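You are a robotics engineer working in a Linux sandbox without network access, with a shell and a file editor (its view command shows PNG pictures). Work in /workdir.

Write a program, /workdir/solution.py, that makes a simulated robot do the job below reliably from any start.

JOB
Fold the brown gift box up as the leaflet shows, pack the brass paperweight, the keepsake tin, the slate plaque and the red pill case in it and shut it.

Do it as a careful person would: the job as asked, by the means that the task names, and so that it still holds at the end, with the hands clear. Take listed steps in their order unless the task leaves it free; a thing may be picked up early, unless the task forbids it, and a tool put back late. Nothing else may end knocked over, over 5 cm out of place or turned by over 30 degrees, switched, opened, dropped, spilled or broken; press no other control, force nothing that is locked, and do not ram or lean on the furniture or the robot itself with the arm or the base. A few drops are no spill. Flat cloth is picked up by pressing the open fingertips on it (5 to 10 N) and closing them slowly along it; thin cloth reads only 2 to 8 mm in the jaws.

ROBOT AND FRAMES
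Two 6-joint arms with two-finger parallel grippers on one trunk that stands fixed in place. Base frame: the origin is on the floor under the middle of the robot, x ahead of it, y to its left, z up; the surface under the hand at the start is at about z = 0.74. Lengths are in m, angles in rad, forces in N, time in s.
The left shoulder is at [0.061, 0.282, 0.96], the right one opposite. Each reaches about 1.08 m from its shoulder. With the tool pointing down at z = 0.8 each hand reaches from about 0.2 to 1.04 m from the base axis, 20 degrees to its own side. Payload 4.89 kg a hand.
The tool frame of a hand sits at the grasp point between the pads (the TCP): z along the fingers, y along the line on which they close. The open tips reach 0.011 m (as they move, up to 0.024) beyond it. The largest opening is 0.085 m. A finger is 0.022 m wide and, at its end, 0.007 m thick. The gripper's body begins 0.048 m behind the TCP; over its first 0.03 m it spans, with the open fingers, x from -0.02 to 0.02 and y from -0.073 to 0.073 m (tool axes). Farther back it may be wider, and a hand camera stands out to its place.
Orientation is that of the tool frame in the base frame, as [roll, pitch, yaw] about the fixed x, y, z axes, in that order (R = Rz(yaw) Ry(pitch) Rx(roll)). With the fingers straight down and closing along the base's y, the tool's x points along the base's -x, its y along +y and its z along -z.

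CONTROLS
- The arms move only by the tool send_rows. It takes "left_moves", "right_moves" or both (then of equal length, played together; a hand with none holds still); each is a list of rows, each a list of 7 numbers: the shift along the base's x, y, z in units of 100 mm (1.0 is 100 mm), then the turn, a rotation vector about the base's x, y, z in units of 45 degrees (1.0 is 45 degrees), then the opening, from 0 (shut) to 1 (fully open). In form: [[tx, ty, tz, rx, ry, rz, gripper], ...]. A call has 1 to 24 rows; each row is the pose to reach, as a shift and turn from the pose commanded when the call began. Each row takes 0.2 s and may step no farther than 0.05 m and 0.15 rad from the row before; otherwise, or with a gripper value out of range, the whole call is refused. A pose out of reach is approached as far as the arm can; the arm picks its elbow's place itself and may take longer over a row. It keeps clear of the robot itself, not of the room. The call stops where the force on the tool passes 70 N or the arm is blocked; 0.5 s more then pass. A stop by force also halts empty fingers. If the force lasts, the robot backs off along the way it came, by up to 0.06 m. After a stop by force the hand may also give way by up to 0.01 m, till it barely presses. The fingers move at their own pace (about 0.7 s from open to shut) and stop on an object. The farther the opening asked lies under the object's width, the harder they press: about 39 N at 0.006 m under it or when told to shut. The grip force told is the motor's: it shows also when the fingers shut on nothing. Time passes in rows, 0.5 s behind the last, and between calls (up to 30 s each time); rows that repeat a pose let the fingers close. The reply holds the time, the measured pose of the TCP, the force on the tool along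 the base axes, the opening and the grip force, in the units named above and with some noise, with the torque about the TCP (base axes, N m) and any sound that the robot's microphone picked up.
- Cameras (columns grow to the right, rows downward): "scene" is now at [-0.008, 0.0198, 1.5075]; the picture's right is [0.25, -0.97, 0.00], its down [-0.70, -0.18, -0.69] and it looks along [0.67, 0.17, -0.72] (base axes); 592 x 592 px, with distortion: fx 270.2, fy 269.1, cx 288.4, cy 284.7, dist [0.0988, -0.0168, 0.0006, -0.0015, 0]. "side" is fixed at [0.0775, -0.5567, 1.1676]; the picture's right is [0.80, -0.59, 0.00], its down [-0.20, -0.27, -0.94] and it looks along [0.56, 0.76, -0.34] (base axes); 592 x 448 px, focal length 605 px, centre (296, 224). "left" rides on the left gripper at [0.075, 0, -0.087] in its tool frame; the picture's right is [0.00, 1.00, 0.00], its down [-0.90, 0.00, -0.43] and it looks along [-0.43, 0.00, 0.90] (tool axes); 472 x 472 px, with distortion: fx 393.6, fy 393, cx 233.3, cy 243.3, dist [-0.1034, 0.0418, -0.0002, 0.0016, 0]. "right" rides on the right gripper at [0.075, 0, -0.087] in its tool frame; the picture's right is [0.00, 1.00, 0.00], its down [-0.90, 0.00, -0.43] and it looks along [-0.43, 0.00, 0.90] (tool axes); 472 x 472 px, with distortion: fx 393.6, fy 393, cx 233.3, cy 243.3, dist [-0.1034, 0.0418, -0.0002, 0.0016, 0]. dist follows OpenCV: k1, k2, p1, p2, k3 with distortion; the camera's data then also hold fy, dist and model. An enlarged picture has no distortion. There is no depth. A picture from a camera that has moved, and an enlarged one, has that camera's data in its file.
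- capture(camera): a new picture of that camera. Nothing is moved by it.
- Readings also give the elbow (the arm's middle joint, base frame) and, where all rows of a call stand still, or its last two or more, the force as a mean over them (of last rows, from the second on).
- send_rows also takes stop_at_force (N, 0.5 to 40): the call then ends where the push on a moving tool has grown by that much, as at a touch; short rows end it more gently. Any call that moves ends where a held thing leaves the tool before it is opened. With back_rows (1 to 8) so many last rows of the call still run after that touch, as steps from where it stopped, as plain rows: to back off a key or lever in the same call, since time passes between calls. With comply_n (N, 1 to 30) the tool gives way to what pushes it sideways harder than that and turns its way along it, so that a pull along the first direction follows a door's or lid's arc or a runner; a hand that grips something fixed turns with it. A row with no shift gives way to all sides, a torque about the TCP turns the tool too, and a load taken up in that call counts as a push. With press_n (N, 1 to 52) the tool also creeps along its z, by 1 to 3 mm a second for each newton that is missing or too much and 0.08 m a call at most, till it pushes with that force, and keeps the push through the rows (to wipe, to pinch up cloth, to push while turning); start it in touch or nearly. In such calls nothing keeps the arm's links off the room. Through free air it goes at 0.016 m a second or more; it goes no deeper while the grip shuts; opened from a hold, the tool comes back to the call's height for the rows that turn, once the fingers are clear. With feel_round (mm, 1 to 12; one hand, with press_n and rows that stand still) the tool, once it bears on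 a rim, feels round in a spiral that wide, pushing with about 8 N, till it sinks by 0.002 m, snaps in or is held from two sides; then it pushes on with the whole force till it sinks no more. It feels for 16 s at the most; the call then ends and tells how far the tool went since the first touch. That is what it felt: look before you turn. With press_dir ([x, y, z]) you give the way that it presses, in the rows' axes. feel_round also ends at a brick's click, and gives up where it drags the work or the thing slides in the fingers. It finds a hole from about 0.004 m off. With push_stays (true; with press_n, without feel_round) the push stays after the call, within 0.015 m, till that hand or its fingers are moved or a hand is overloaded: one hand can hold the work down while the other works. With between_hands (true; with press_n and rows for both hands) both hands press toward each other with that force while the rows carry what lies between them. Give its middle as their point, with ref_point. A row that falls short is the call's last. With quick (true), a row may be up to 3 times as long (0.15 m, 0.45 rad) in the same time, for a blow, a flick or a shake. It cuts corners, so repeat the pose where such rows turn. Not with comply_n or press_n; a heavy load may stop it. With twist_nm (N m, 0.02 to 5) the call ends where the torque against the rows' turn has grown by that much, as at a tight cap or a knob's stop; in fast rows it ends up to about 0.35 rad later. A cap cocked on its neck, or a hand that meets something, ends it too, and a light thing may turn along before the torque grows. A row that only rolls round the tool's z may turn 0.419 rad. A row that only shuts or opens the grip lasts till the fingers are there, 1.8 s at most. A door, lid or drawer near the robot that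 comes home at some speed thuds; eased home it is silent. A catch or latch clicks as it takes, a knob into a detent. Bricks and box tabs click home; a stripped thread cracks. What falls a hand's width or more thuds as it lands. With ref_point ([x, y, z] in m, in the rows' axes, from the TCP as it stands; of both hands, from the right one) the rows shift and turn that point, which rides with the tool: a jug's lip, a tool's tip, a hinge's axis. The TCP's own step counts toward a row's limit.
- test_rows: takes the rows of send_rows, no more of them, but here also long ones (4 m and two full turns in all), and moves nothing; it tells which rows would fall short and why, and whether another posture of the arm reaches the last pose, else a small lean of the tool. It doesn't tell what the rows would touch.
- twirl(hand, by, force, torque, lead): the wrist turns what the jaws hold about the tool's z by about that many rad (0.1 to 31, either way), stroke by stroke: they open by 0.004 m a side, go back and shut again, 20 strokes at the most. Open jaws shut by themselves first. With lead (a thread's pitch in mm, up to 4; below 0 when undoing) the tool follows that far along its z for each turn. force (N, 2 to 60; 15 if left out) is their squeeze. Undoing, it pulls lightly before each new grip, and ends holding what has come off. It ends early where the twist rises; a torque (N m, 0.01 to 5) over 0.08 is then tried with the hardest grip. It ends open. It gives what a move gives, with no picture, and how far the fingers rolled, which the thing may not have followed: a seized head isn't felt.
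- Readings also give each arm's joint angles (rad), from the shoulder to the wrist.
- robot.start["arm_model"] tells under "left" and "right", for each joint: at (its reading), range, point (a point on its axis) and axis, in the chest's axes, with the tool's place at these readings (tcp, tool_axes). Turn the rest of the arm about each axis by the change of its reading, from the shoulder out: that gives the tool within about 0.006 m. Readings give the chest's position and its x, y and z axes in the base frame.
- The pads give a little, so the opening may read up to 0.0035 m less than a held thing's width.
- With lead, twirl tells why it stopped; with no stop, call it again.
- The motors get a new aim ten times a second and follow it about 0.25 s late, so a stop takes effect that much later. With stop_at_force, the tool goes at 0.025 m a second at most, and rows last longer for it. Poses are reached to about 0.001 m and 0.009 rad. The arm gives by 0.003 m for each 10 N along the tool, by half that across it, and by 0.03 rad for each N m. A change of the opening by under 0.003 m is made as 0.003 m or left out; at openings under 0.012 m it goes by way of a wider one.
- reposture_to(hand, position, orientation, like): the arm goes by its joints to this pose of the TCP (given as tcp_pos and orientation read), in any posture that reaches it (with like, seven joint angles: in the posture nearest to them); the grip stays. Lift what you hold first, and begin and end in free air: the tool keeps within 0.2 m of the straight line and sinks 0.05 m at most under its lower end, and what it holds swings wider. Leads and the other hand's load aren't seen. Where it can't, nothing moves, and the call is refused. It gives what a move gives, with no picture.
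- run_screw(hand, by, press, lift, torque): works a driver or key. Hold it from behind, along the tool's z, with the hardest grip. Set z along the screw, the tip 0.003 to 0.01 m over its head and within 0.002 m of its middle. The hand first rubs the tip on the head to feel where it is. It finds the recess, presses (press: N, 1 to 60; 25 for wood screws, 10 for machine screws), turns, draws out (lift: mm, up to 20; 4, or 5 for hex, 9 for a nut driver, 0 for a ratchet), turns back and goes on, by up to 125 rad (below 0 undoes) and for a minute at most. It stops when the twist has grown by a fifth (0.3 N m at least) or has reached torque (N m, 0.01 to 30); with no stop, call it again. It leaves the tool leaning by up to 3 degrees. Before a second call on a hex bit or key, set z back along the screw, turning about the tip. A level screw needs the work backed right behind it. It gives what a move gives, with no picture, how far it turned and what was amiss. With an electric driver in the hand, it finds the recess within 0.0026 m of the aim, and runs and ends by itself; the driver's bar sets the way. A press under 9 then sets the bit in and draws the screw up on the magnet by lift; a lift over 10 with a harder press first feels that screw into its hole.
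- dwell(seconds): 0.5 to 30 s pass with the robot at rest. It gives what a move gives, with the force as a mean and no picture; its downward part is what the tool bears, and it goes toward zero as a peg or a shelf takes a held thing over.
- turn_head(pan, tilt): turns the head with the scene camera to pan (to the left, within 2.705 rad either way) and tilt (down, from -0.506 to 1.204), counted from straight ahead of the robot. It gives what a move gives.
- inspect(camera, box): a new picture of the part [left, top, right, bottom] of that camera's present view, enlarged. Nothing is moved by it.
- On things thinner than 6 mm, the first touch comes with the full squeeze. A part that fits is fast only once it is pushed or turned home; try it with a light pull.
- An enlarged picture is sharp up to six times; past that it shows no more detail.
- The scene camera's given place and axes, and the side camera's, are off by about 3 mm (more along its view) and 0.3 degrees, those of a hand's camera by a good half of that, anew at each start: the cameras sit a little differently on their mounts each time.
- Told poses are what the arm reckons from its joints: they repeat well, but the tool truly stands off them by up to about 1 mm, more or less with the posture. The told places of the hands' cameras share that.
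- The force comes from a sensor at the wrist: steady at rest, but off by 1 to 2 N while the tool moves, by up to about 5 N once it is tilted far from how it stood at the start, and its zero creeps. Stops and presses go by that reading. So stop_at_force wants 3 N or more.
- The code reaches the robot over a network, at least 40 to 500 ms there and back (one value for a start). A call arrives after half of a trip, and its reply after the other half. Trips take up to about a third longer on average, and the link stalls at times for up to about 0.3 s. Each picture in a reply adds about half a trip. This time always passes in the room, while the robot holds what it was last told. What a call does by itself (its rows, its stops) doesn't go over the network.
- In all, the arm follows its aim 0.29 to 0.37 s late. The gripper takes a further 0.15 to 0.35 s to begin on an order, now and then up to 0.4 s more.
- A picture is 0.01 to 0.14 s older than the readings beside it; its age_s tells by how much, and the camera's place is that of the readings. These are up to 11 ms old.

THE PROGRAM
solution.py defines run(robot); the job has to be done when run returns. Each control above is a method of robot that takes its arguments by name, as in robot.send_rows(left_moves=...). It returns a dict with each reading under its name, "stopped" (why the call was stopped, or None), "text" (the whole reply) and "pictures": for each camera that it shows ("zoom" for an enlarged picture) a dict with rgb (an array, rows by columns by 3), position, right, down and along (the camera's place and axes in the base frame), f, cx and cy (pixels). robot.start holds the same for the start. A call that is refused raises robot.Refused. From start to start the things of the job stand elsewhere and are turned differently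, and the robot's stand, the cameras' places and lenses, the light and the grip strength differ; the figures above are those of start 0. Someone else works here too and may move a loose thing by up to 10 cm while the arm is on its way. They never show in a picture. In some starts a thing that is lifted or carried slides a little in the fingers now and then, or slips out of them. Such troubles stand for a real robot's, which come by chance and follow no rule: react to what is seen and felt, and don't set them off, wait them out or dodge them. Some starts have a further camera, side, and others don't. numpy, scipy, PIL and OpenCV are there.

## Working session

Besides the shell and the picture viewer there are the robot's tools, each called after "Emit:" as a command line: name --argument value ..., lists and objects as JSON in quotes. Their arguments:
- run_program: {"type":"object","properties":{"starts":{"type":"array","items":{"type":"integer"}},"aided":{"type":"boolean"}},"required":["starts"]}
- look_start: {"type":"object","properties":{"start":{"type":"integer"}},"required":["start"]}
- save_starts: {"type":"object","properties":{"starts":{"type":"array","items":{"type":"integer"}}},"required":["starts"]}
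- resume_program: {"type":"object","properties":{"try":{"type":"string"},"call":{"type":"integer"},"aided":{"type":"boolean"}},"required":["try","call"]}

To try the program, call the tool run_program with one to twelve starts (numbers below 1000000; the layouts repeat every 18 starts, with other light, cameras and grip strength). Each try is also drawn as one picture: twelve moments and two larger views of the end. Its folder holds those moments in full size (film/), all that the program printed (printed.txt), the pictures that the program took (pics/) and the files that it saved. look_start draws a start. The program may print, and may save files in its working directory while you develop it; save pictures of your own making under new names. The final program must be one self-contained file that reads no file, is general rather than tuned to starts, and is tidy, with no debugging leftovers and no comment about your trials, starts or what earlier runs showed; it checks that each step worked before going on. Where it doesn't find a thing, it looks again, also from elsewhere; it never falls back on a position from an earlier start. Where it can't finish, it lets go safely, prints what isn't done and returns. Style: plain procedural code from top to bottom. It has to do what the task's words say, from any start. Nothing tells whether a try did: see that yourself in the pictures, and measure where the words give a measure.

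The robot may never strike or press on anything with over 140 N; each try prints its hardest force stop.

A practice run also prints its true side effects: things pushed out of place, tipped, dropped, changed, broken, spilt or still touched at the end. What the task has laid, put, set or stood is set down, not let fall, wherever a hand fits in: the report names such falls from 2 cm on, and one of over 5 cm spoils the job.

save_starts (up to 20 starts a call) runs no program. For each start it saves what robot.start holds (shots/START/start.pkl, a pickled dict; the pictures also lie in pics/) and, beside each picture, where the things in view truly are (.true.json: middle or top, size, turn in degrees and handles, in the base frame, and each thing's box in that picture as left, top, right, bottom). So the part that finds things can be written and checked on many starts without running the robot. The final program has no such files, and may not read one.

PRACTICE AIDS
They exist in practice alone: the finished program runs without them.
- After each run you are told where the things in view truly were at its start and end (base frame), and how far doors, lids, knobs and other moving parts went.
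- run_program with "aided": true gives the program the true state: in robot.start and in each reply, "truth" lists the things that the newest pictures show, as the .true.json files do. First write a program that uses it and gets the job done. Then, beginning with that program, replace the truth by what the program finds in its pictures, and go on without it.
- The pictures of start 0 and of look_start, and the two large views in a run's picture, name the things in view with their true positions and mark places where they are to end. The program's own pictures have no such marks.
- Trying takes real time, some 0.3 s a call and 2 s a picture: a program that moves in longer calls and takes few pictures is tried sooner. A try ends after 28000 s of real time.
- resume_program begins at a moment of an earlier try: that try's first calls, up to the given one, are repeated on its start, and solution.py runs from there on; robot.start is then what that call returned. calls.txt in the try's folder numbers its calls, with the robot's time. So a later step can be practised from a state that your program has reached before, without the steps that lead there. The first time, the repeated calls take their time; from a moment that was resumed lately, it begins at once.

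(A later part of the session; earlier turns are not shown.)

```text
The box is folded, packed and shut.

start 123: the program ran to its end; ended at 684 s after 338 calls; force stops 0; side effects: none; picture: runs/052_start123/film.png
truly, at the start (base frame, m): brown gift box middle [0.757, 0.189, 0.741], turned 89.0 degrees; brass paperweight middle [0.671, -0.042, 0.748], turned -58.0 degrees; brown gift box inside top [0.755, 0.189, 0.743], turned 89.0 degrees; keepsake tin middle [0.632, -0.212, 0.749], turned 30.0 degrees; slate plaque middle [0.85, -0.046, 0.748], turned 81.0 degrees; red pill case middle [0.733, -0.113, 0.748], turned 5.0 degrees; blue column middle [0.598, -0.41, 0.767], turned -90.0 degrees; brown gift box lid middle [0.558, 0.191, 0.741], turned to 0.0 degrees (shut 90.0, open 0.0); brown gift box lid flap middle [0.465, 0.192, 0.741], turned to 0.0 degrees (shut 90.0, open 0.0); brown gift box right lid wing middle [0.556, 0.293, 0.741], turned to 0.0 degrees (shut 90.0, open 0.0); wide foot ring middle [0.648, -0.465, 0.747], turned -90.0 degrees; brown gift box left lid wing middle [0.553, 0.09, 0.741], turned to 0.0 degrees (shut 90.0, open 0.0); brown gift box back wall middle [0.655, 0.19, 0.741], turned to -0.0 degrees (shut 90.0, open 0.0); gold star middle [0.488, -0.43, 0.77], turned -90.0 degrees; silver collar middle [0.563, -0.47, 0.746], turned -90.0 degrees; brown gift box right back ear middle [0.656, 0.302, 0.741], turned to 0.0 degrees (shut 90.0, open 0.0)
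truly, at the end (base frame, m): brown gift box middle [0.463, 0.056, 0.741], turned -91.0 degrees; brass paperweight middle [0.49, 0.056, 0.751], turned -87.0 degrees; brown gift box inside top [0.464, 0.056, 0.743], turned -91.0 degrees; keepsake tin middle [0.433, 0.059, 0.752], turned -51.0 degrees; slate plaque middle [0.461, 0.108, 0.751], turned 178.0 degrees; red pill case middle [0.459, 0.008, 0.751], turned -1.0 degrees; brown gift box right side middle [0.46, -0.03, 0.767], turned to 89.7 degrees (shut 90.0, open 0.0); brown gift box right lid wing middle [0.463, -0.026, 0.77], turned to 87.9 degrees (shut 90.0, open 0.0); gold star middle [0.488, -0.43, 0.77], turned -90.0 degrees; blue column middle [0.598, -0.41, 0.767], turned -90.0 degrees; brown gift box left side middle [0.465, 0.143, 0.767], turned to 89.5 degrees (shut 90.0, open 0.0); brown gift box left lid wing middle [0.467, 0.139, 0.77], turned to 87.9 degrees (shut 90.0, open 0.0); brown gift box right back ear middle [0.534, -0.004, 0.767], turned to 90.0 degrees (shut 90.0, open 0.0); brown gift box right front ear middle [0.388, 0.001, 0.767], turned to 89.6 degrees (shut 90.0, open 0.0); brown gift box left back ear middle [0.537, 0.112, 0.767], turned to 90.0 degrees (shut 90.0, open 0.0); brown gift box left front ear middle [0.391, 0.116, 0.767], turned to 89.6 degrees (shut 90.0, open 0.0)
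truly, parts that move: brown gift box lid turns from 90 (shut) to 0 (open) degrees: 0 at the start, 0 to 91.8 on the way, 91.8 at the end; brown gift box lid flap turns from 90 (shut) to 0 (open) degrees: 0 at the start, 0 to 151.8 on the way, 89.9 at the end; brown gift box right lid wing turns from 90 (shut) to 0 (open) degrees: 0 at the start, 0 to 95.3 on the way, 87.9 at the end; brown gift box left lid wing turns from 90 (shut) to 0 (open) degrees: 0 at the start, 0 to 95.5 on the way, 87.9 at the end; brown gift box back wall turns from 90 (shut) to 0 (open) degrees: -0 at the start, -1.6 to 90.4 on the way, 90.4 at the end; brown gift box right back ear turns from 90 (shut) to 0 (open) degrees: 0 at the start, -26.9 to 145.3 on the way, 90 at the end; brown gift box left side turns from 90 (shut) to 0 (open) degrees: -0 at the start, -0 to 146.1 on the way, 89.5 at the end; brown gift box left back ear turns from 90 (shut) to 0 (open) degrees: 0 at the start, -27.5 to 146.3 on the way, 90 at the end
The box is folded, packed and shut.

start 124: the program ran to its end; ended at 488 s after 273 calls; force stops 0; side effects: none; picture: runs/052_start124/film.png
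truly, at the start (base frame, m): brown gift box middle [0.503, 0.222, 0.741], turned 9.0 degrees; brass paperweight middle [0.704, -0.061, 0.748], turned 73.0 degrees; brown gift box inside top [0.503, 0.224, 0.743], turned 9.0 degrees; keepsake tin middle [0.472, -0.029, 0.749], turned 177.0 degrees; slate plaque middle [0.734, 0.01, 0.748], turned 77.0 degrees; red pill case middle [0.615, -0.031, 0.748], turned -141.0 degrees; brown gift box right back ear middle [0.597, 0.341, 0.741], turned to 0.0 degrees (shut 90.0, open 0.0); brown gift box right side middle [0.614, 0.24, 0.741], turned to -0.0 degrees (shut 90.0, open 0.0); brown gift box right lid wing middle [0.57, 0.438, 0.741], turned to 0.0 degrees (shut 90.0, open 0.0); brown gift box inner wall middle [0.529, 0.064, 0.741], turned to -0.0 degrees (shut 90.0, open 0.0); blue column middle [0.548, -0.36, 0.767], turned -90.0 degrees; brown gift box back wall middle [0.487, 0.323, 0.741], turned to -0.0 degrees (shut 90.0, open 0.0); brown gift box wall top middle [0.525, 0.092, 0.741], turned to -0.0 degrees (shut 90.0, open 0.0); brown gift box lid middle [0.471, 0.419, 0.741], turned to 0.0 degrees (shut 90.0, open 0.0); brown gift box right front ear middle [0.63, 0.139, 0.741], turned to -0.0 degrees (shut 90.0, open 0.0); gold star middle [0.438, -0.38, 0.77], turned -90.0 degrees
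truly, at the end (base frame, m): brown gift box middle [0.503, 0.222, 0.741], turned 9.0 degrees; brass paperweight middle [0.737, -0.217, 0.748], turned 73.0 degrees; brown gift box inside top [0.503, 0.224, 0.743], turned 9.0 degrees; keepsake tin middle [0.386, -0.185, 0.749], turned 178.0 degrees; slate plaque middle [0.775, -0.154, 0.748], turned 78.0 degrees; red pill case middle [0.646, -0.205, 0.748], turned -142.0 degrees; brown gift box back wall middle [0.487, 0.323, 0.741], turned to -0.0 degrees (shut 90.0, open 0.0); brown gift box lid middle [0.471, 0.419, 0.741], turned to 0.0 degrees (shut 90.0, open 0.0); brown gift box right lid wing middle [0.57, 0.438, 0.741], turned to 0.0 degrees (shut 90.0, open 0.0); brown gift box left lid wing middle [0.37, 0.405, 0.741], turned to 0.0 degrees (shut 90.0, open 0.0); blue column middle [0.548, -0.36, 0.767], turned -90.0 degrees; brown gift box right back ear middle [0.597, 0.341, 0.741], turned to 0.0 degrees (shut 90.0, open 0.0); brown gift box left back ear middle [0.376, 0.304, 0.741], turned to 0.0 degrees (shut 90.0, open 0.0); gold star middle [0.438, -0.38, 0.77], turned -90.0 degrees; brown gift box lid flap middle [0.456, 0.51, 0.741], turned to 0.0 degrees (shut 90.0, open 0.0); brown gift box right side middle [0.614, 0.24, 0.741], turned to -0.0 degrees (shut 90.0, open 0.0)
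truly, parts that move: brown gift box right back ear turns from 90 (shut) to 0 (open) degrees: 0 at the start, 0 to 0 on the way, 0 at the end; brown gift box right side turns from 90 (shut) to 0 (open) degrees: -0 at the start, -0 to -0 on the way, -0 at the end; brown gift box right lid wing turns from 90 (shut) to 0 (open) degrees: 0 at the start, 0 to 0 on the way, 0 at the end; brown gift box inner wall turns from 90 (shut) to 0 (open) degrees: -0 at the start, -0 to -0 on the way, -0 at the end; brown gift box back wall turns from 90 (shut) to 0 (open) degrees: -0 at the start, -0 to -0 on the way, -0 at the end; brown gift box wall top turns from 90 (shut) to 0 (open) degrees: -0 at the start, -0 to -0 on the way, -0 at the end; brown gift box lid turns from 90 (shut) to 0 (open) degrees: 0 at the start, 0 to 0 on the way, 0 at the end; brown gift box right front ear turns from 90 (shut) to 0 (open) degrees: -0 at the start, -0 to -0 on the way, -0 at the end
Not done: make room for it, lay it straight, check the room round it, measure it, fold the right side, fold the left side, fold the left ears, fold the right ears, crease the inner wall, crease the front wall, lock the front wall, crease the back wall, bend the left wing, bend the right wing, bend the flap, set the body down, pack the gifts, shut the lid.

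start 125: the program ran to its end; ended at 586 s after 293 calls; force stops 0; side effects: none; picture: runs/052_start125/film.png
truly, at the start (base frame, m): brown gift box middle [0.542, 0.176, 0.741], turned -112.0 degrees; brass paperweight middle [0.613, -0.031, 0.748], turned -14.0 degrees; brown gift box inside top [0.543, 0.175, 0.743], turned -112.0 degrees; keepsake tin middle [0.603, -0.154, 0.749], turned 35.0 degrees; slate plaque middle [0.725, -0.058, 0.748], turned -93.0 degrees; red pill case middle [0.852, -0.202, 0.748], turned 106.0 degrees; brown gift box left back ear middle [0.678, 0.242, 0.741], turned to 0.0 degrees (shut 90.0, open 0.0); brown gift box left side middle [0.584, 0.28, 0.741], turned to 0.0 degrees (shut 90.0, open 0.0); brown gift box left lid wing middle [0.768, 0.194, 0.741], turned to 0.0 degrees (shut 90.0, open 0.0); brown gift box left front ear middle [0.489, 0.318, 0.741], turned to -0.0 degrees (shut 90.0, open 0.0); brown gift box back wall middle [0.637, 0.138, 0.741], turned to -0.0 degrees (shut 90.0, open 0.0); blue column middle [0.648, -0.46, 0.767], turned -90.0 degrees; gold star middle [0.538, -0.48, 0.77], turned -90.0 degrees; brown gift box lid middle [0.727, 0.101, 0.741], turned to 0.0 degrees (shut 90.0, open 0.0); brown gift box front wall middle [0.447, 0.214, 0.741], turned to -0.0 degrees (shut 90.0, open 0.0); brown gift box wall top middle [0.42, 0.225, 0.741], turned to -0.0 degrees (shut 90.0, open 0.0)
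truly, at the end (base frame, m): brown gift box middle [0.467, 0.058, 0.741], turned -93.0 degrees; brass paperweight middle [0.499, 0.057, 0.751], turned -158.0 degrees; brown gift box inside top [0.468, 0.058, 0.743], turned -93.0 degrees; keepsake tin middle [0.443, 0.06, 0.752], turned -48.0 degrees; slate plaque middle [0.47, 0.109, 0.751], turned -3.0 degrees; red pill case middle [0.464, 0.011, 0.751], turned 177.0 degrees; brown gift box right side middle [0.462, -0.028, 0.767], turned to 89.7 degrees (shut 90.0, open 0.0); brown gift box right lid wing middle [0.465, -0.024, 0.77], turned to 87.9 degrees (shut 90.0, open 0.0); brown gift box left side middle [0.472, 0.145, 0.767], turned to 89.8 degrees (shut 90.0, open 0.0); brown gift box left lid wing middle [0.474, 0.141, 0.77], turned to 87.9 degrees (shut 90.0, open 0.0); brown gift box right back ear middle [0.537, -0.004, 0.767], turned to 90.0 degrees (shut 90.0, open 0.0); brown gift box right front ear middle [0.39, 0.005, 0.767], turned to 89.6 degrees (shut 90.0, open 0.0); brown gift box left front ear middle [0.397, 0.12, 0.767], turned to 89.6 degrees (shut 90.0, open 0.0); gold star middle [0.538, -0.48, 0.77], turned -90.0 degrees; brown gift box left back ear middle [0.543, 0.112, 0.767], turned to 90.0 degrees (shut 90.0, open 0.0); brown gift box lid middle [0.471, 0.058, 0.789], turned to 92.1 degrees (shut 90.0, open 0.0)
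truly, parts that move: brown gift box left back ear turns from 90 (shut) to 0 (open) degrees: 0 at the start, -27.9 to 143.2 on the way, 90 at the end; brown gift box left side turns from 90 (shut) to 0 (open) degrees: 0 at the start, 0 to 146.6 on the way, 89.8 at the end; brown gift box left lid wing turns from 90 (shut) to 0 (open) degrees: 0 at the start, 0 to 96.3 on the way, 87.9 at the end; brown gift box left front ear turns from 90 (shut) to 0 (open) degrees: -0 at the start, -27.9 to 146.4 on the way, 89.6 at the end; brown gift box back wall turns from 90 (shut) to 0 (open) degrees: -0 at the start, -0.8 to 90.5 on the way, 90.5 at the end; brown gift box lid turns from 90 (shut) to 0 (open) degrees: 0 at the start, 0 to 92.1 on the way, 92.1 at the end; brown gift box front wall turns from 90 (shut) to 0 (open) degrees: -0 at the start, -0 to 90.5 on the way, 89.5 at the end; brown gift box wall top turns from 90 (shut) to 0 (open) degrees: -0 at the start, -1.5 to 95 on the way, 93.1 at the end
The box is folded, packed and shut.

start 126: the program ran to its end; ended at 661 s after 309 calls; force stops 0; side effects: none; picture: runs/052_start126/film.png
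truly, at the start (base frame, m): brown gift box middle [0.558, 0.298, 0.741], turned 0.0 degrees; brass paperweight middle [0.7, 0.043, 0.748], turned -29.0 degrees; brown gift box inside top [0.558, 0.299, 0.743], turned 0.0 degrees; keepsake tin middle [0.687, -0.137, 0.749], turned -60.0 degrees; slate plaque middle [0.575, -0.097, 0.748], turned 113.0 degrees; red pill case middle [0.859, 0.092, 0.748], turned -58.0 degrees; brown gift box left side middle [0.446, 0.298, 0.741], turned to -0.0 degrees (shut 90.0, open 0.0); brown gift box front wall middle [0.557, 0.195, 0.741], turned to -0.0 degrees (shut 90.0, open 0.0); brown gift box back wall middle [0.559, 0.4, 0.741], turned to -0.0 degrees (shut 90.0, open 0.0); brown gift box wall top middle [0.557, 0.167, 0.741], turned to -0.0 degrees (shut 90.0, open 0.0); blue column middle [0.648, -0.36, 0.767], turned -90.0 degrees; brown gift box left front ear middle [0.445, 0.196, 0.741], turned to -0.0 degrees (shut 90.0, open 0.0); brown gift box right side middle [0.67, 0.297, 0.741], turned to -0.0 degrees (shut 90.0, open 0.0); brown gift box left back ear middle [0.447, 0.4, 0.741], turned to 0.0 degrees (shut 90.0, open 0.0); gold star middle [0.538, -0.38, 0.77], turned -90.0 degrees; brown gift box inner wall middle [0.557, 0.138, 0.741], turned to -0.0 degrees (shut 90.0, open 0.0)
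truly, at the end (base frame, m): brown gift box middle [0.467, 0.054, 0.741], turned -93.0 degrees; brass paperweight middle [0.497, 0.054, 0.751], turned -75.0 degrees; brown gift box inside top [0.469, 0.054, 0.743], turned -93.0 degrees; keepsake tin middle [0.441, 0.058, 0.752], turned -143.0 degrees; slate plaque middle [0.47, 0.105, 0.751], turned 177.0 degrees; red pill case middle [0.465, 0.007, 0.751], turned -3.0 degrees; gold star middle [0.538, -0.38, 0.77], turned -90.0 degrees; brown gift box right side middle [0.463, -0.032, 0.767], turned to 89.6 degrees (shut 90.0, open 0.0); brown gift box right lid wing middle [0.466, -0.028, 0.77], turned to 87.9 degrees (shut 90.0, open 0.0); blue column middle [0.648, -0.36, 0.767], turned -90.0 degrees; brown gift box left side middle [0.471, 0.141, 0.767], turned to 89.5 degrees (shut 90.0, open 0.0); brown gift box left lid wing middle [0.473, 0.137, 0.77], turned to 87.9 degrees (shut 90.0, open 0.0); brown gift box right back ear middle [0.538, -0.007, 0.767], turned to 89.8 degrees (shut 90.0, open 0.0); brown gift box right front ear middle [0.391, 0.0, 0.767], turned to 89.6 degrees (shut 90.0, open 0.0); silver collar middle [0.613, -0.42, 0.746], turned -90.0 degrees; brown gift box left front ear middle [0.396, 0.115, 0.767], turned to 89.6 degrees (shut 90.0, open 0.0)
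truly, parts that move: brown gift box left side turns from 90 (shut) to 0 (open) degrees: -0 at the start, -0 to 146.4 on the way, 89.5 at the end; brown gift box front wall turns from 90 (shut) to 0 (open) degrees: -0 at the start, -0 to 90.6 on the way, 89.5 at the end; brown gift box back wall turns from 90 (shut) to 0 (open) degrees: -0 at the start, -1.2 to 90.3 on the way, 90.3 at the end; brown gift box wall top turns from 90 (shut) to 0 (open) degrees: -0 at the start, -1.6 to 95 on the way, 93.1 at the end; brown gift box left front ear turns from 90 (shut) to 0 (open) degrees: -0 at the start, -27.9 to 145.9 on the way, 89.6 at the end; brown gift box right side turns from 90 (shut) to 0 (open) degrees: -0 at the start, -0 to 146.6 on the way, 89.6 at the end; brown gift box left back ear turns from 90 (shut) to 0 (open) degrees: 0 at the start, -27.9 to 143.8 on the way, 90 at the end; brown gift box inner wall turns from 90 (shut) to 0 (open) degrees: -0 at the start, -0 to 136.1 on the way, 86.1 at the end
The box is folded, packed and shut.

start 127: the program ran to its end; ended at 662 s after 311 calls; force stops 0; side effects: none; picture: runs/052_start127/film.png
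truly, at the start (base frame, m): brown gift box middle [0.608, 0.148, 0.741], turned 113.0 degrees; brass paperweight middle [0.668, -0.203, 0.748], turned 177.0 degrees; brown gift box inside top [0.606, 0.147, 0.743], turned 113.0 degrees; keepsake tin middle [0.557, -0.144, 0.749], turned -170.0 degrees; slate plaque middle [0.873, -0.203, 0.748], turned -42.0 degrees; red pill case middle [0.813, -0.005, 0.748], turned -47.0 degrees; blue column middle [0.648, -0.46, 0.767], turned -90.0 degrees; gold star middle [0.538, -0.48, 0.77], turned -90.0 degrees; brown gift box right front ear middle [0.657, 0.291, 0.741], turned to -0.0 degrees (shut 90.0, open 0.0); brown gift box right side middle [0.563, 0.251, 0.741], turned to -0.0 degrees (shut 90.0, open 0.0); brown gift box wall top middle [0.728, 0.2, 0.741], turned to -0.0 degrees (shut 90.0, open 0.0); brown gift box front wall middle [0.702, 0.188, 0.741], turned to -0.0 degrees (shut 90.0, open 0.0); silver collar middle [0.613, -0.52, 0.746], turned -90.0 degrees; brown gift box inner wall middle [0.754, 0.211, 0.741], turned to -0.0 degrees (shut 90.0, open 0.0); wide foot ring middle [0.698, -0.515, 0.747], turned -90.0 degrees; brown gift box left lid wing middle [0.462, -0.026, 0.741], turned to 0.0 degrees (shut 90.0, open 0.0)
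truly, at the end (base frame, m): brown gift box middle [0.464, 0.057, 0.741], turned -92.0 degrees; brass paperweight middle [0.493, 0.056, 0.751], turned 94.0 degrees; brown gift box inside top [0.465, 0.057, 0.743], turned -92.0 degrees; keepsake tin middle [0.437, 0.061, 0.752], turned 99.0 degrees; slate plaque middle [0.465, 0.11, 0.751], turned -3.0 degrees; red pill case middle [0.461, 0.009, 0.751], turned -2.0 degrees; brown gift box right side middle [0.46, -0.03, 0.767], turned to 89.7 degrees (shut 90.0, open 0.0); brown gift box right lid wing middle [0.463, -0.026, 0.77], turned to 87.9 degrees (shut 90.0, open 0.0); brown gift box left side middle [0.467, 0.143, 0.767], turned to 89.6 degrees (shut 90.0, open 0.0); brown gift box left lid wing middle [0.47, 0.139, 0.77], turned to 87.9 degrees (shut 90.0, open 0.0); brown gift box right back ear middle [0.535, -0.004, 0.767], turned to 89.7 degrees (shut 90.0, open 0.0); brown gift box right front ear middle [0.388, 0.002, 0.767], turned to 89.6 degrees (shut 90.0, open 0.0); brown gift box left back ear middle [0.539, 0.112, 0.767], turned to 89.7 degrees (shut 90.0, open 0.0); gold star middle [0.538, -0.48, 0.77], turned -90.0 degrees; brown gift box left front ear middle [0.393, 0.117, 0.767], turned to 89.6 degrees (shut 90.0, open 0.0); brown gift box lid middle [0.469, 0.056, 0.789], turned to 92.3 degrees (shut 90.0, open 0.0)
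truly, parts that move: brown gift box right front ear turns from 90 (shut) to 0 (open) degrees: -0 at the start, -27.9 to 145.2 on the way, 89.6 at the end; brown gift box right side turns from 90 (shut) to 0 (open) degrees: -0 at the start, -0 to 146.6 on the way, 89.7 at the end; brown gift box wall top turns from 90 (shut) to 0 (open) degrees: -0 at the start, -1.5 to 95.2 on the way, 93.2 at the end; brown gift box front wall turns from 90 (shut) to 0 (open) degrees: -0 at the start, -0 to 90.5 on the way, 89.5 at the end; brown gift box inner wall turns from 90 (shut) to 0 (open) degrees: -0 at the start, -0 to 135.2 on the way, 86 at the end; brown gift box left lid wing turns from 90 (shut) to 0 (open) degrees: 0 at the start, 0 to 96 on the way, 87.9 at the end; brown gift box right back ear turns from 90 (shut) to 0 (open) degrees: 0 at the start, -27.9 to 145.6 on the way, 89.7 at the end; brown gift box right lid wing turns from 90 (shut) to 0 (open) degrees: 0 at the start, 0 to 97.6 on the way, 87.9 at the end
The box is folded, packed and shut.

start 128: the program ran to its end; ended at 660 s after 321 calls; force stops 0; side effects: none; picture: runs/052_start128/film.png
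truly, at the start (base frame, m): brown gift box middle [0.534, 0.082, 0.741], turned -95.0 degrees; brass paperweight middle [0.603, -0.203, 0.748], turned 76.0 degrees; brown gift box inside top [0.536, 0.082, 0.743], turned -95.0 degrees; keepsake tin middle [0.497, -0.188, 0.749], turned -98.0 degrees; slate plaque middle [0.695, -0.197, 0.748], turned -159.0 degrees; red pill case middle [0.77, -0.308, 0.748], turned -66.0 degrees; brown gift box left back ear middle [0.644, 0.186, 0.741], turned to 0.0 degrees (shut 90.0, open 0.0); brown gift box left side middle [0.543, 0.194, 0.741], turned to -0.0 degrees (shut 90.0, open 0.0); blue column middle [0.598, -0.51, 0.767], turned -90.0 degrees; brown gift box back wall middle [0.636, 0.074, 0.741], turned to -0.0 degrees (shut 90.0, open 0.0); brown gift box left lid wing middle [0.744, 0.167, 0.741], turned to 0.0 degrees (shut 90.0, open 0.0); brown gift box lid middle [0.733, 0.066, 0.741], turned to 0.0 degrees (shut 90.0, open 0.0); brown gift box left front ear middle [0.441, 0.202, 0.741], turned to -0.0 degrees (shut 90.0, open 0.0); gold star middle [0.488, -0.53, 0.77], turned -90.0 degrees; wide foot ring middle [0.648, -0.565, 0.747], turned -90.0 degrees; brown gift box front wall middle [0.432, 0.091, 0.741], turned to -0.0 degrees (shut 90.0, open 0.0)
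truly, at the end (base frame, m): brown gift box middle [0.44, 0.036, 0.741], turned -68.0 degrees; brass paperweight middle [0.467, 0.05, 0.751], turned 27.0 degrees; brown gift box inside top [0.442, 0.036, 0.743], turned -68.0 degrees; keepsake tin middle [0.415, 0.029, 0.752], turned -157.0 degrees; slate plaque middle [0.423, 0.085, 0.751], turned -157.0 degrees; red pill case middle [0.461, -0.008, 0.751], turned 22.0 degrees; brown gift box left lid wing middle [0.501, 0.168, 0.854], turned to 26.4 degrees (shut 90.0, open 0.0); brown gift box right lid wing middle [0.575, -0.017, 0.854], turned to 27.8 degrees (shut 90.0, open 0.0); brown gift box right side middle [0.473, -0.045, 0.767], turned to 89.1 degrees (shut 90.0, open 0.0); brown gift box right front ear middle [0.394, -0.045, 0.767], turned to 89.6 degrees (shut 90.0, open 0.0); brown gift box lid flap middle [0.529, 0.072, 0.925], turned to 83.9 degrees (shut 90.0, open 0.0); brown gift box wall top middle [0.372, 0.008, 0.793], turned to 89.1 degrees (shut 90.0, open 0.0); brown gift box right back ear middle [0.532, 0.01, 0.767], turned to 86.1 degrees (shut 90.0, open 0.0); brown gift box left back ear middle [0.487, 0.117, 0.767], turned to 87.3 degrees (shut 90.0, open 0.0); brown gift box lid middle [0.546, 0.079, 0.85], turned to 40.7 degrees (shut 90.0, open 0.0); brown gift box left side middle [0.407, 0.115, 0.767], turned to 90.4 degrees (shut 90.0, open 0.0)
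truly, parts that move: brown gift box left back ear turns from 90 (shut) to 0 (open) degrees: 0 at the start, -23.4 to 144.1 on the way, 87.3 at the end; brown gift box left side turns from 90 (shut) to 0 (open) degrees: -0 at the start, -0 to 144.6 on the way, 90.4 at the end; brown gift box back wall turns from 90 (shut) to 0 (open) degrees: -0 at the start, -0.7 to 90.3 on the way, 47 at the end; brown gift box left lid wing turns from 90 (shut) to 0 (open) degrees: 0 at the start, 0 to 92.7 on the way, 26.4 at the end; brown gift box lid turns from 90 (shut) to 0 (open) degrees: 0 at the start, 0 to 73.2 on the way, 40.7 at the end; brown gift box left front ear turns from 90 (shut) to 0 (open) degrees: -0 at the start, -23.4 to 146.8 on the way, 89.6 at the end; brown gift box front wall turns from 90 (shut) to 0 (open) degrees: -0 at the start, -0 to 90.5 on the way, 89.4 at the end; brown gift box right back ear turns from 90 (shut) to 0 (open) degrees: 0 at the start, -29.3 to 145.2 on the way, 86.1 at the end
Not done: shut the lid.

start 129: the program ran to its end; ended at 843 s after 343 calls; force stops 0; side effects: none; picture: runs/052_start129/film.png
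truly, at the start (base frame, m): brown gift box middle [0.671, 0.17, 0.741], turned 116.0 degrees; brass paperweight middle [0.793, -0.126, 0.748], turned 146.0 degrees; brown gift box inside top [0.67, 0.169, 0.743], turned 116.0 degrees; keepsake tin middle [0.837, -0.003, 0.749], turned 65.0 degrees; slate plaque middle [0.697, -0.046, 0.748], turned 5.0 degrees; red pill case middle [0.668, -0.135, 0.748], turned 134.0 degrees; blue column middle [0.598, -0.36, 0.767], turned -90.0 degrees; brown gift box right front ear middle [0.714, 0.315, 0.741], turned to -0.0 degrees (shut 90.0, open 0.0); gold star middle [0.488, -0.38, 0.77], turned -90.0 degrees; brown gift box right side middle [0.622, 0.27, 0.741], turned to -0.0 degrees (shut 90.0, open 0.0); wide foot ring middle [0.648, -0.415, 0.747], turned -90.0 degrees; silver collar middle [0.563, -0.42, 0.746], turned -90.0 degrees; brown gift box front wall middle [0.763, 0.215, 0.741], turned to -0.0 degrees (shut 90.0, open 0.0); brown gift box wall top middle [0.789, 0.227, 0.741], turned to -0.0 degrees (shut 90.0, open 0.0); brown gift box inner wall middle [0.814, 0.24, 0.741], turned to -0.0 degrees (shut 90.0, open 0.0); award plinth middle [0.6, -0.515, 0.798], turned -90.0 degrees
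truly, at the end (base frame, m): brown gift box middle [0.466, 0.056, 0.741], turned -92.0 degrees; brass paperweight middle [0.494, 0.056, 0.751], turned 63.0 degrees; brown gift box inside top [0.468, 0.056, 0.743], turned -92.0 degrees; keepsake tin middle [0.438, 0.058, 0.752], turned 25.0 degrees; slate plaque middle [0.467, 0.106, 0.751], turned -2.0 degrees; red pill case middle [0.465, 0.007, 0.751], turned 178.0 degrees; gold star middle [0.488, -0.38, 0.77], turned -90.0 degrees; blue column middle [0.598, -0.36, 0.767], turned -90.0 degrees; brown gift box right side middle [0.463, -0.03, 0.767], turned to 89.7 degrees (shut 90.0, open 0.0); brown gift box right lid wing middle [0.465, -0.026, 0.77], turned to 87.9 degrees (shut 90.0, open 0.0); brown gift box left side middle [0.469, 0.143, 0.767], turned to 89.8 degrees (shut 90.0, open 0.0); brown gift box left lid wing middle [0.471, 0.139, 0.77], turned to 87.9 degrees (shut 90.0, open 0.0); silver collar middle [0.563, -0.42, 0.746], turned -90.0 degrees; brown gift box right back ear middle [0.537, -0.004, 0.767], turned to 89.9 degrees (shut 90.0, open 0.0); brown gift box right front ear middle [0.39, 0.002, 0.767], turned to 89.6 degrees (shut 90.0, open 0.0); brown gift box left back ear middle [0.541, 0.112, 0.767], turned to 89.9 degrees (shut 90.0, open 0.0)
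truly, parts that move: brown gift box right front ear turns from 90 (shut) to 0 (open) degrees: -0 at the start, -25.9 to 145.7 on the way, 89.6 at the end; brown gift box right side turns from 90 (shut) to 0 (open) degrees: -0 at the start, -0 to 145.5 on the way, 89.7 at the end; brown gift box front wall turns from 90 (shut) to 0 (open) degrees: -0 at the start, -0 to 90.5 on the way, 89.5 at the end; brown gift box wall top turns from 90 (shut) to 0 (open) degrees: -0 at the start, -0 to 95.1 on the way, 93.1 at the end; brown gift box inner wall turns from 90 (shut) to 0 (open) degrees: -0 at the start, -0 to 130.5 on the way, 86.1 at the end; brown gift box right back ear turns from 90 (shut) to 0 (open) degrees: 0 at the start, -25.8 to 145.8 on the way, 89.9 at the end; brown gift box right lid wing turns from 90 (shut) to 0 (open) degrees: 0 at the start, 0 to 95.7 on the way, 87.9 at the end; brown gift box left front ear turns from 90 (shut) to 0 (open) degrees: -0 at the start, -27.9 to 143.7 on the way, 89.6 at the end
The box is folded, packed and shut.

start 130: the program ran to its end; ended at 639 s after 318 calls; force stops 0; side effects: none; picture: runs/052_start130/film.png
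truly, at the start (base frame, m): brown gift box middle [0.645, 0.179, 0.741], turned 1.0 degrees; brass paperweight middle [0.843, -0.081, 0.748], turned 97.0 degrees; brown gift box inside top [0.645, 0.181, 0.743], turned 1.0 degrees; keepsake tin middle [0.502, 0.002, 0.749], turned -24.0 degrees; slate plaque middle [0.726, -0.11, 0.748], turned -36.0 degrees; red pill case middle [0.701, -0.221, 0.748], turned 68.0 degrees; brown gift box lid middle [0.641, 0.378, 0.741], turned to 0.0 degrees (shut 90.0, open 0.0); brown gift box back wall middle [0.643, 0.282, 0.741], turned to -0.0 degrees (shut 90.0, open 0.0); blue column middle [0.598, -0.46, 0.767], turned -90.0 degrees; brown gift box right lid wing middle [0.743, 0.384, 0.741], turned to 0.0 degrees (shut 90.0, open 0.0); brown gift box right back ear middle [0.755, 0.283, 0.741], turned to 0.0 degrees (shut 90.0, open 0.0); brown gift box left lid wing middle [0.54, 0.38, 0.741], turned to 0.0 degrees (shut 90.0, open 0.0); brown gift box lid flap middle [0.64, 0.471, 0.741], turned to 0.0 degrees (shut 90.0, open 0.0); brown gift box left back ear middle [0.531, 0.279, 0.741], turned to 0.0 degrees (shut 90.0, open 0.0); box leaflet middle [0.918, 0.432, 0.873], turned -89.0 degrees; wide foot ring middle [0.648, -0.515, 0.747], turned -90.0 degrees
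truly, at the end (base frame, m): brown gift box middle [0.465, 0.057, 0.741], turned -92.0 degrees; brass paperweight middle [0.495, 0.057, 0.751], turned 14.0 degrees; brown gift box inside top [0.467, 0.057, 0.743], turned -92.0 degrees; keepsake tin middle [0.439, 0.06, 0.752], turned -105.0 degrees; slate plaque middle [0.466, 0.108, 0.751], turned -2.0 degrees; red pill case middle [0.463, 0.009, 0.751], turned -2.0 degrees; brown gift box right side middle [0.462, -0.029, 0.767], turned to 89.7 degrees (shut 90.0, open 0.0); brown gift box right lid wing middle [0.464, -0.026, 0.77], turned to 87.9 degrees (shut 90.0, open 0.0); brown gift box left side middle [0.469, 0.144, 0.767], turned to 89.6 degrees (shut 90.0, open 0.0); brown gift box left lid wing middle [0.471, 0.14, 0.77], turned to 87.9 degrees (shut 90.0, open 0.0); brown gift box right back ear middle [0.536, -0.004, 0.767], turned to 89.9 degrees (shut 90.0, open 0.0); brown gift box right front ear middle [0.39, 0.003, 0.767], turned to 89.6 degrees (shut 90.0, open 0.0); gold star middle [0.488, -0.48, 0.77], turned -90.0 degrees; blue column middle [0.598, -0.46, 0.767], turned -90.0 degrees; brown gift box left back ear middle [0.541, 0.112, 0.767], turned to 89.9 degrees (shut 90.0, open 0.0); brown gift box left front ear middle [0.394, 0.117, 0.767], turned to 89.6 degrees (shut 90.0, open 0.0)
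truly, parts that move: brown gift box lid turns from 90 (shut) to 0 (open) degrees: 0 at the start, 0 to 92 on the way, 92 at the end; brown gift box back wall turns from 90 (shut) to 0 (open) degrees: -0 at the start, -0.9 to 90.4 on the way, 90.4 at the end; brown gift box right lid wing turns from 90 (shut) to 0 (open) degrees: 0 at the start, 0 to 97.3 on the way, 87.9 at the end; brown gift box right back ear turns from 90 (shut) to 0 (open) degrees: 0 at the start, -27.9 to 145.7 on the way, 89.9 at the end; brown gift box left lid wing turns from 90 (shut) to 0 (open) degrees: 0 at the start, 0 to 94.7 on the way, 87.9 at the end; brown gift box lid flap turns from 90 (shut) to 0 (open) degrees: 0 at the start, 0 to 156.8 on the way, 92.9 at the end; brown gift box left back ear turns from 90 (shut) to 0 (open) degrees: 0 at the start, -27.9 to 146.3 on the way, 89.9 at the end; brown gift box inner wall turns from 90 (shut) to 0 (open) degrees: -0 at the start, -0 to 132.8 on the way, 86 at the end
The box is folded, packed and shut.

start 131: the program ran to its end; ended at 622 s after 320 calls; force stops 0; side effects: none; picture: runs/052_start131/film.png
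truly, at the start (base frame, m): brown gift box middle [0.594, 0.166, 0.741], turned 110.0 degrees; brass paperweight middle [0.632, -0.057, 0.748], turned 108.0 degrees; brown gift box inside top [0.593, 0.165, 0.743], turned 110.0 degrees; keepsake tin middle [0.715, -0.048, 0.749], turned -144.0 degrees; slate plaque middle [0.542, -0.07, 0.748], turned -64.0 degrees; red pill case middle [0.722, -0.151, 0.748], turned -179.0 degrees; brown gift box right front ear middle [0.653, 0.306, 0.741], turned to -0.0 degrees (shut 90.0, open 0.0); brown gift box right side middle [0.556, 0.271, 0.741], turned to -0.0 degrees (shut 90.0, open 0.0); brown gift box front wall middle [0.691, 0.201, 0.741], turned to -0.0 degrees (shut 90.0, open 0.0); brown gift box wall top middle [0.718, 0.21, 0.741], turned to -0.0 degrees (shut 90.0, open 0.0); brown gift box inner wall middle [0.744, 0.22, 0.741], turned to -0.0 degrees (shut 90.0, open 0.0); brown gift box right back ear middle [0.461, 0.236, 0.741], turned to 0.0 degrees (shut 90.0, open 0.0); box leaflet middle [0.823, 0.543, 0.873], turned -95.0 degrees; brown gift box back wall middle [0.498, 0.131, 0.741], turned to -0.0 degrees (shut 90.0, open 0.0); blue column middle [0.548, -0.46, 0.767], turned -90.0 degrees; brown gift box left front ear middle [0.729, 0.095, 0.741], turned to -0.0 degrees (shut 90.0, open 0.0)
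truly, at the end (base frame, m): brown gift box middle [0.464, 0.059, 0.741], turned -92.0 degrees; brass paperweight middle [0.493, 0.059, 0.751], turned 45.0 degrees; brown gift box inside top [0.466, 0.059, 0.743], turned -92.0 degrees; keepsake tin middle [0.436, 0.063, 0.752], turned 164.0 degrees; slate plaque middle [0.465, 0.111, 0.751], turned -2.0 degrees; red pill case middle [0.462, 0.012, 0.751], turned 178.0 degrees; brown gift box right side middle [0.461, -0.027, 0.767], turned to 89.7 degrees (shut 90.0, open 0.0); brown gift box right lid wing middle [0.463, -0.023, 0.77], turned to 87.9 degrees (shut 90.0, open 0.0); brown gift box left side middle [0.468, 0.146, 0.767], turned to 89.5 degrees (shut 90.0, open 0.0); brown gift box left lid wing middle [0.47, 0.142, 0.77], turned to 87.9 degrees (shut 90.0, open 0.0); brown gift box right back ear middle [0.535, -0.002, 0.767], turned to 89.9 degrees (shut 90.0, open 0.0); blue column middle [0.548, -0.46, 0.767], turned -90.0 degrees; brown gift box right front ear middle [0.388, 0.005, 0.767], turned to 89.6 degrees (shut 90.0, open 0.0); gold star middle [0.438, -0.48, 0.77], turned -90.0 degrees; brown gift box left back ear middle [0.54, 0.114, 0.767], turned to 89.9 degrees (shut 90.0, open 0.0); brown gift box left front ear middle [0.393, 0.12, 0.767], turned to 89.6 degrees (shut 90.0, open 0.0)
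truly, parts that move: brown gift box right front ear turns from 90 (shut) to 0 (open) degrees: -0 at the start, -27.9 to 142.3 on the way, 89.6 at the end; brown gift box right side turns from 90 (shut) to 0 (open) degrees: -0 at the start, -0 to 146.7 on the way, 89.7 at the end; brown gift box front wall turns from 90 (shut) to 0 (open) degrees: -0 at the start, -0 to 90.7 on the way, 89.5 at the end; brown gift box wall top turns from 90 (shut) to 0 (open) degrees: -0 at the start, -1.3 to 95 on the way, 93.1 at the end; brown gift box inner wall turns from 90 (shut) to 0 (open) degrees: -0 at the start, -0 to 133.6 on the way, 86.1 at the end; brown gift box right back ear turns from 90 (shut) to 0 (open) degrees: 0 at the start, -27.9 to 145.5 on the way, 89.9 at the end; brown gift box back wall turns from 90 (shut) to 0 (open) degrees: -0 at the start, -1.1 to 90.4 on the way, 90.4 at the end; brown gift box left front ear turns from 90 (shut) to 0 (open) degrees: -0 at the start, -26.1 to 144.3 on the way, 89.6 at the end
The box is folded, packed and shut.
```

```bash
cd /workdir; ls runs/052_start124 runs/052_start124/pics | head -30; head -c 1500 runs/052_start124/calls.txt; wc runs/052_start124/calls.txt; tail -60 runs/052_start128/calls.txt | cut -c1-200
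```

```text
runs/052_start124:
calls.txt
film
film.png
pics
printed.txt
solution.py

runs/052_start124/pics:
000_left.json
000_left.png
000_right.json
000_right.png
000_scene.json
000_scene.png
000_side.json
000_side.png
003_scene.json
003_scene.png
004_zoom.json
004_zoom.png
006_zoom.json
006_zoom.png
009_right.json
009_right.png
020_right.json
020_right.png
030_zoom.json
030_zoom.png
033_right.json
1 3.2 s send_rows
2 4.5 s turn_head
3 4.7 s capture
4 5.4 s inspect
5 6.8 s send_rows
6 7.0 s inspect
7 12.7 s send_rows
8 12.9 s capture
9 15.7 s send_rows
10 17.4 s send_rows
11 19.5 s send_rows
12 21.2 s send_rows
13 23.1 s send_rows
14 24.5 s send_rows
15 25.8 s send_rows
16 28.3 s send_rows
17 28.4 s capture
18 30.1 s send_rows
19 31.8 s send_rows
20 33.2 s send_rows
21 34.9 s send_rows
22 36.1 s send_rows
23 39.6 s send_rows
24 40.8 s send_rows
25 41.0 s inspect
26 46.1 s send_rows
27 46.3 s capture
28 47.9 s send_rows
29 49.6 s send_rows
30 51.9 s send_rows
31 53.9 s send_rows
32 55.8 s send_rows
33 57.3 s send_rows
34 58.5 s send_rows
35 62.0 s send_rows
36 62.2 s capture
37 63.9 s send_rows
38 65.6 s send_rows
39 67.9 s send_rows
40 69.7 s send_rows
41 71.4 s send_rows
42 72.6 s send_rows
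43 76.2 s send_rows
44 77.4 s send_rows
45 77.6 s inspect
46 83.4 s send_rows
47 83.5 s capture
48 85.2 s send_rows
49 87.0 s send_rows
50 89.3 s send_rows
51 91.3 s send_rows
52 93.2 s send_rows
53 95.1 s send_rows
54 96.4 s send_rows
55 98.9 s send_rows
56 99.1 s capture
57 100.7 s send_rows
58 102.5 s send_rows
59 103.9 s send_rows
60 106.3 s send_rows
61 108.3 s send_rows
62 110.4 s send_rows
63 111.6 s send_rows
64 114.7 s send_rows
65 114.8 s inspect
66 119.8 s send_rows
67 120.0 s capture
68 121.7 s send_rows
69 123.4 s send_rows
70 125.0 s send_rows
71 126.5 s send_rows
72 128.4 s send_rows
73 129.9 s send_rows
74 131.1 s send_rows
75 135.0 s send_rows
76 135.2 s capture
77  273 1092 5740 runs/052_start124/calls.txt
262 524.3 s send_rows
263 524.4 s capture
264 526.0 s send_rows
265 527.6 s send_rows
266 529.2 s send_rows
267 532.1 s send_rows
268 532.2 s inspect
269 535.4 s send_rows
270 537.3 s send_rows
271 538.6 s send_rows
272 539.8 s send_rows
273 543.0 s send_rows
274 543.0 s inspect
275 544.9 s inspect
276 548.6 s send_rows
277 550.2 s send_rows
278 552.1 s send_rows
279 554.3 s send_rows
280 556.7 s send_rows
281 558.0 s send_rows
282 560.0 s send_rows
283 561.7 s send_rows
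284 563.3 s send_rows
285 564.6 s send_rows
286 575.1 s dwell
287 576.5 s send_rows
288 578.5 s send_rows
289 583.1 s dwell
290 583.1 s capture
291 585.3 s send_rows
292 587.7 s send_rows
293 589.2 s send_rows
294 591.2 s send_rows
295 593.3 s send_rows
296 595.7 s send_rows
297 597.1 s send_rows
298 599.1 s send_rows
299 600.8 s send_rows
300 602.4 s send_rows
301 604.4 s send_rows
302 614.9 s dwell
303 616.3 s send_rows
304 618.5 s send_rows
305 623.0 s dwell
306 623.1 s capture
307 625.2 s send_rows
308 628.0 s send_rows
309 629.9 s send_rows
310 631.7 s send_rows
311 633.2 s send_rows
312 635.2 s send_rows
313 645.8 s dwell
314 647.1 s send_rows
315 649.3 s send_rows
316 653.9 s dwell
317 654.0 s capture
318 656.0 s send_rows
319 657.0 s send_rows
320 657.9 s send_rows
321 659.5 s send_rows
```

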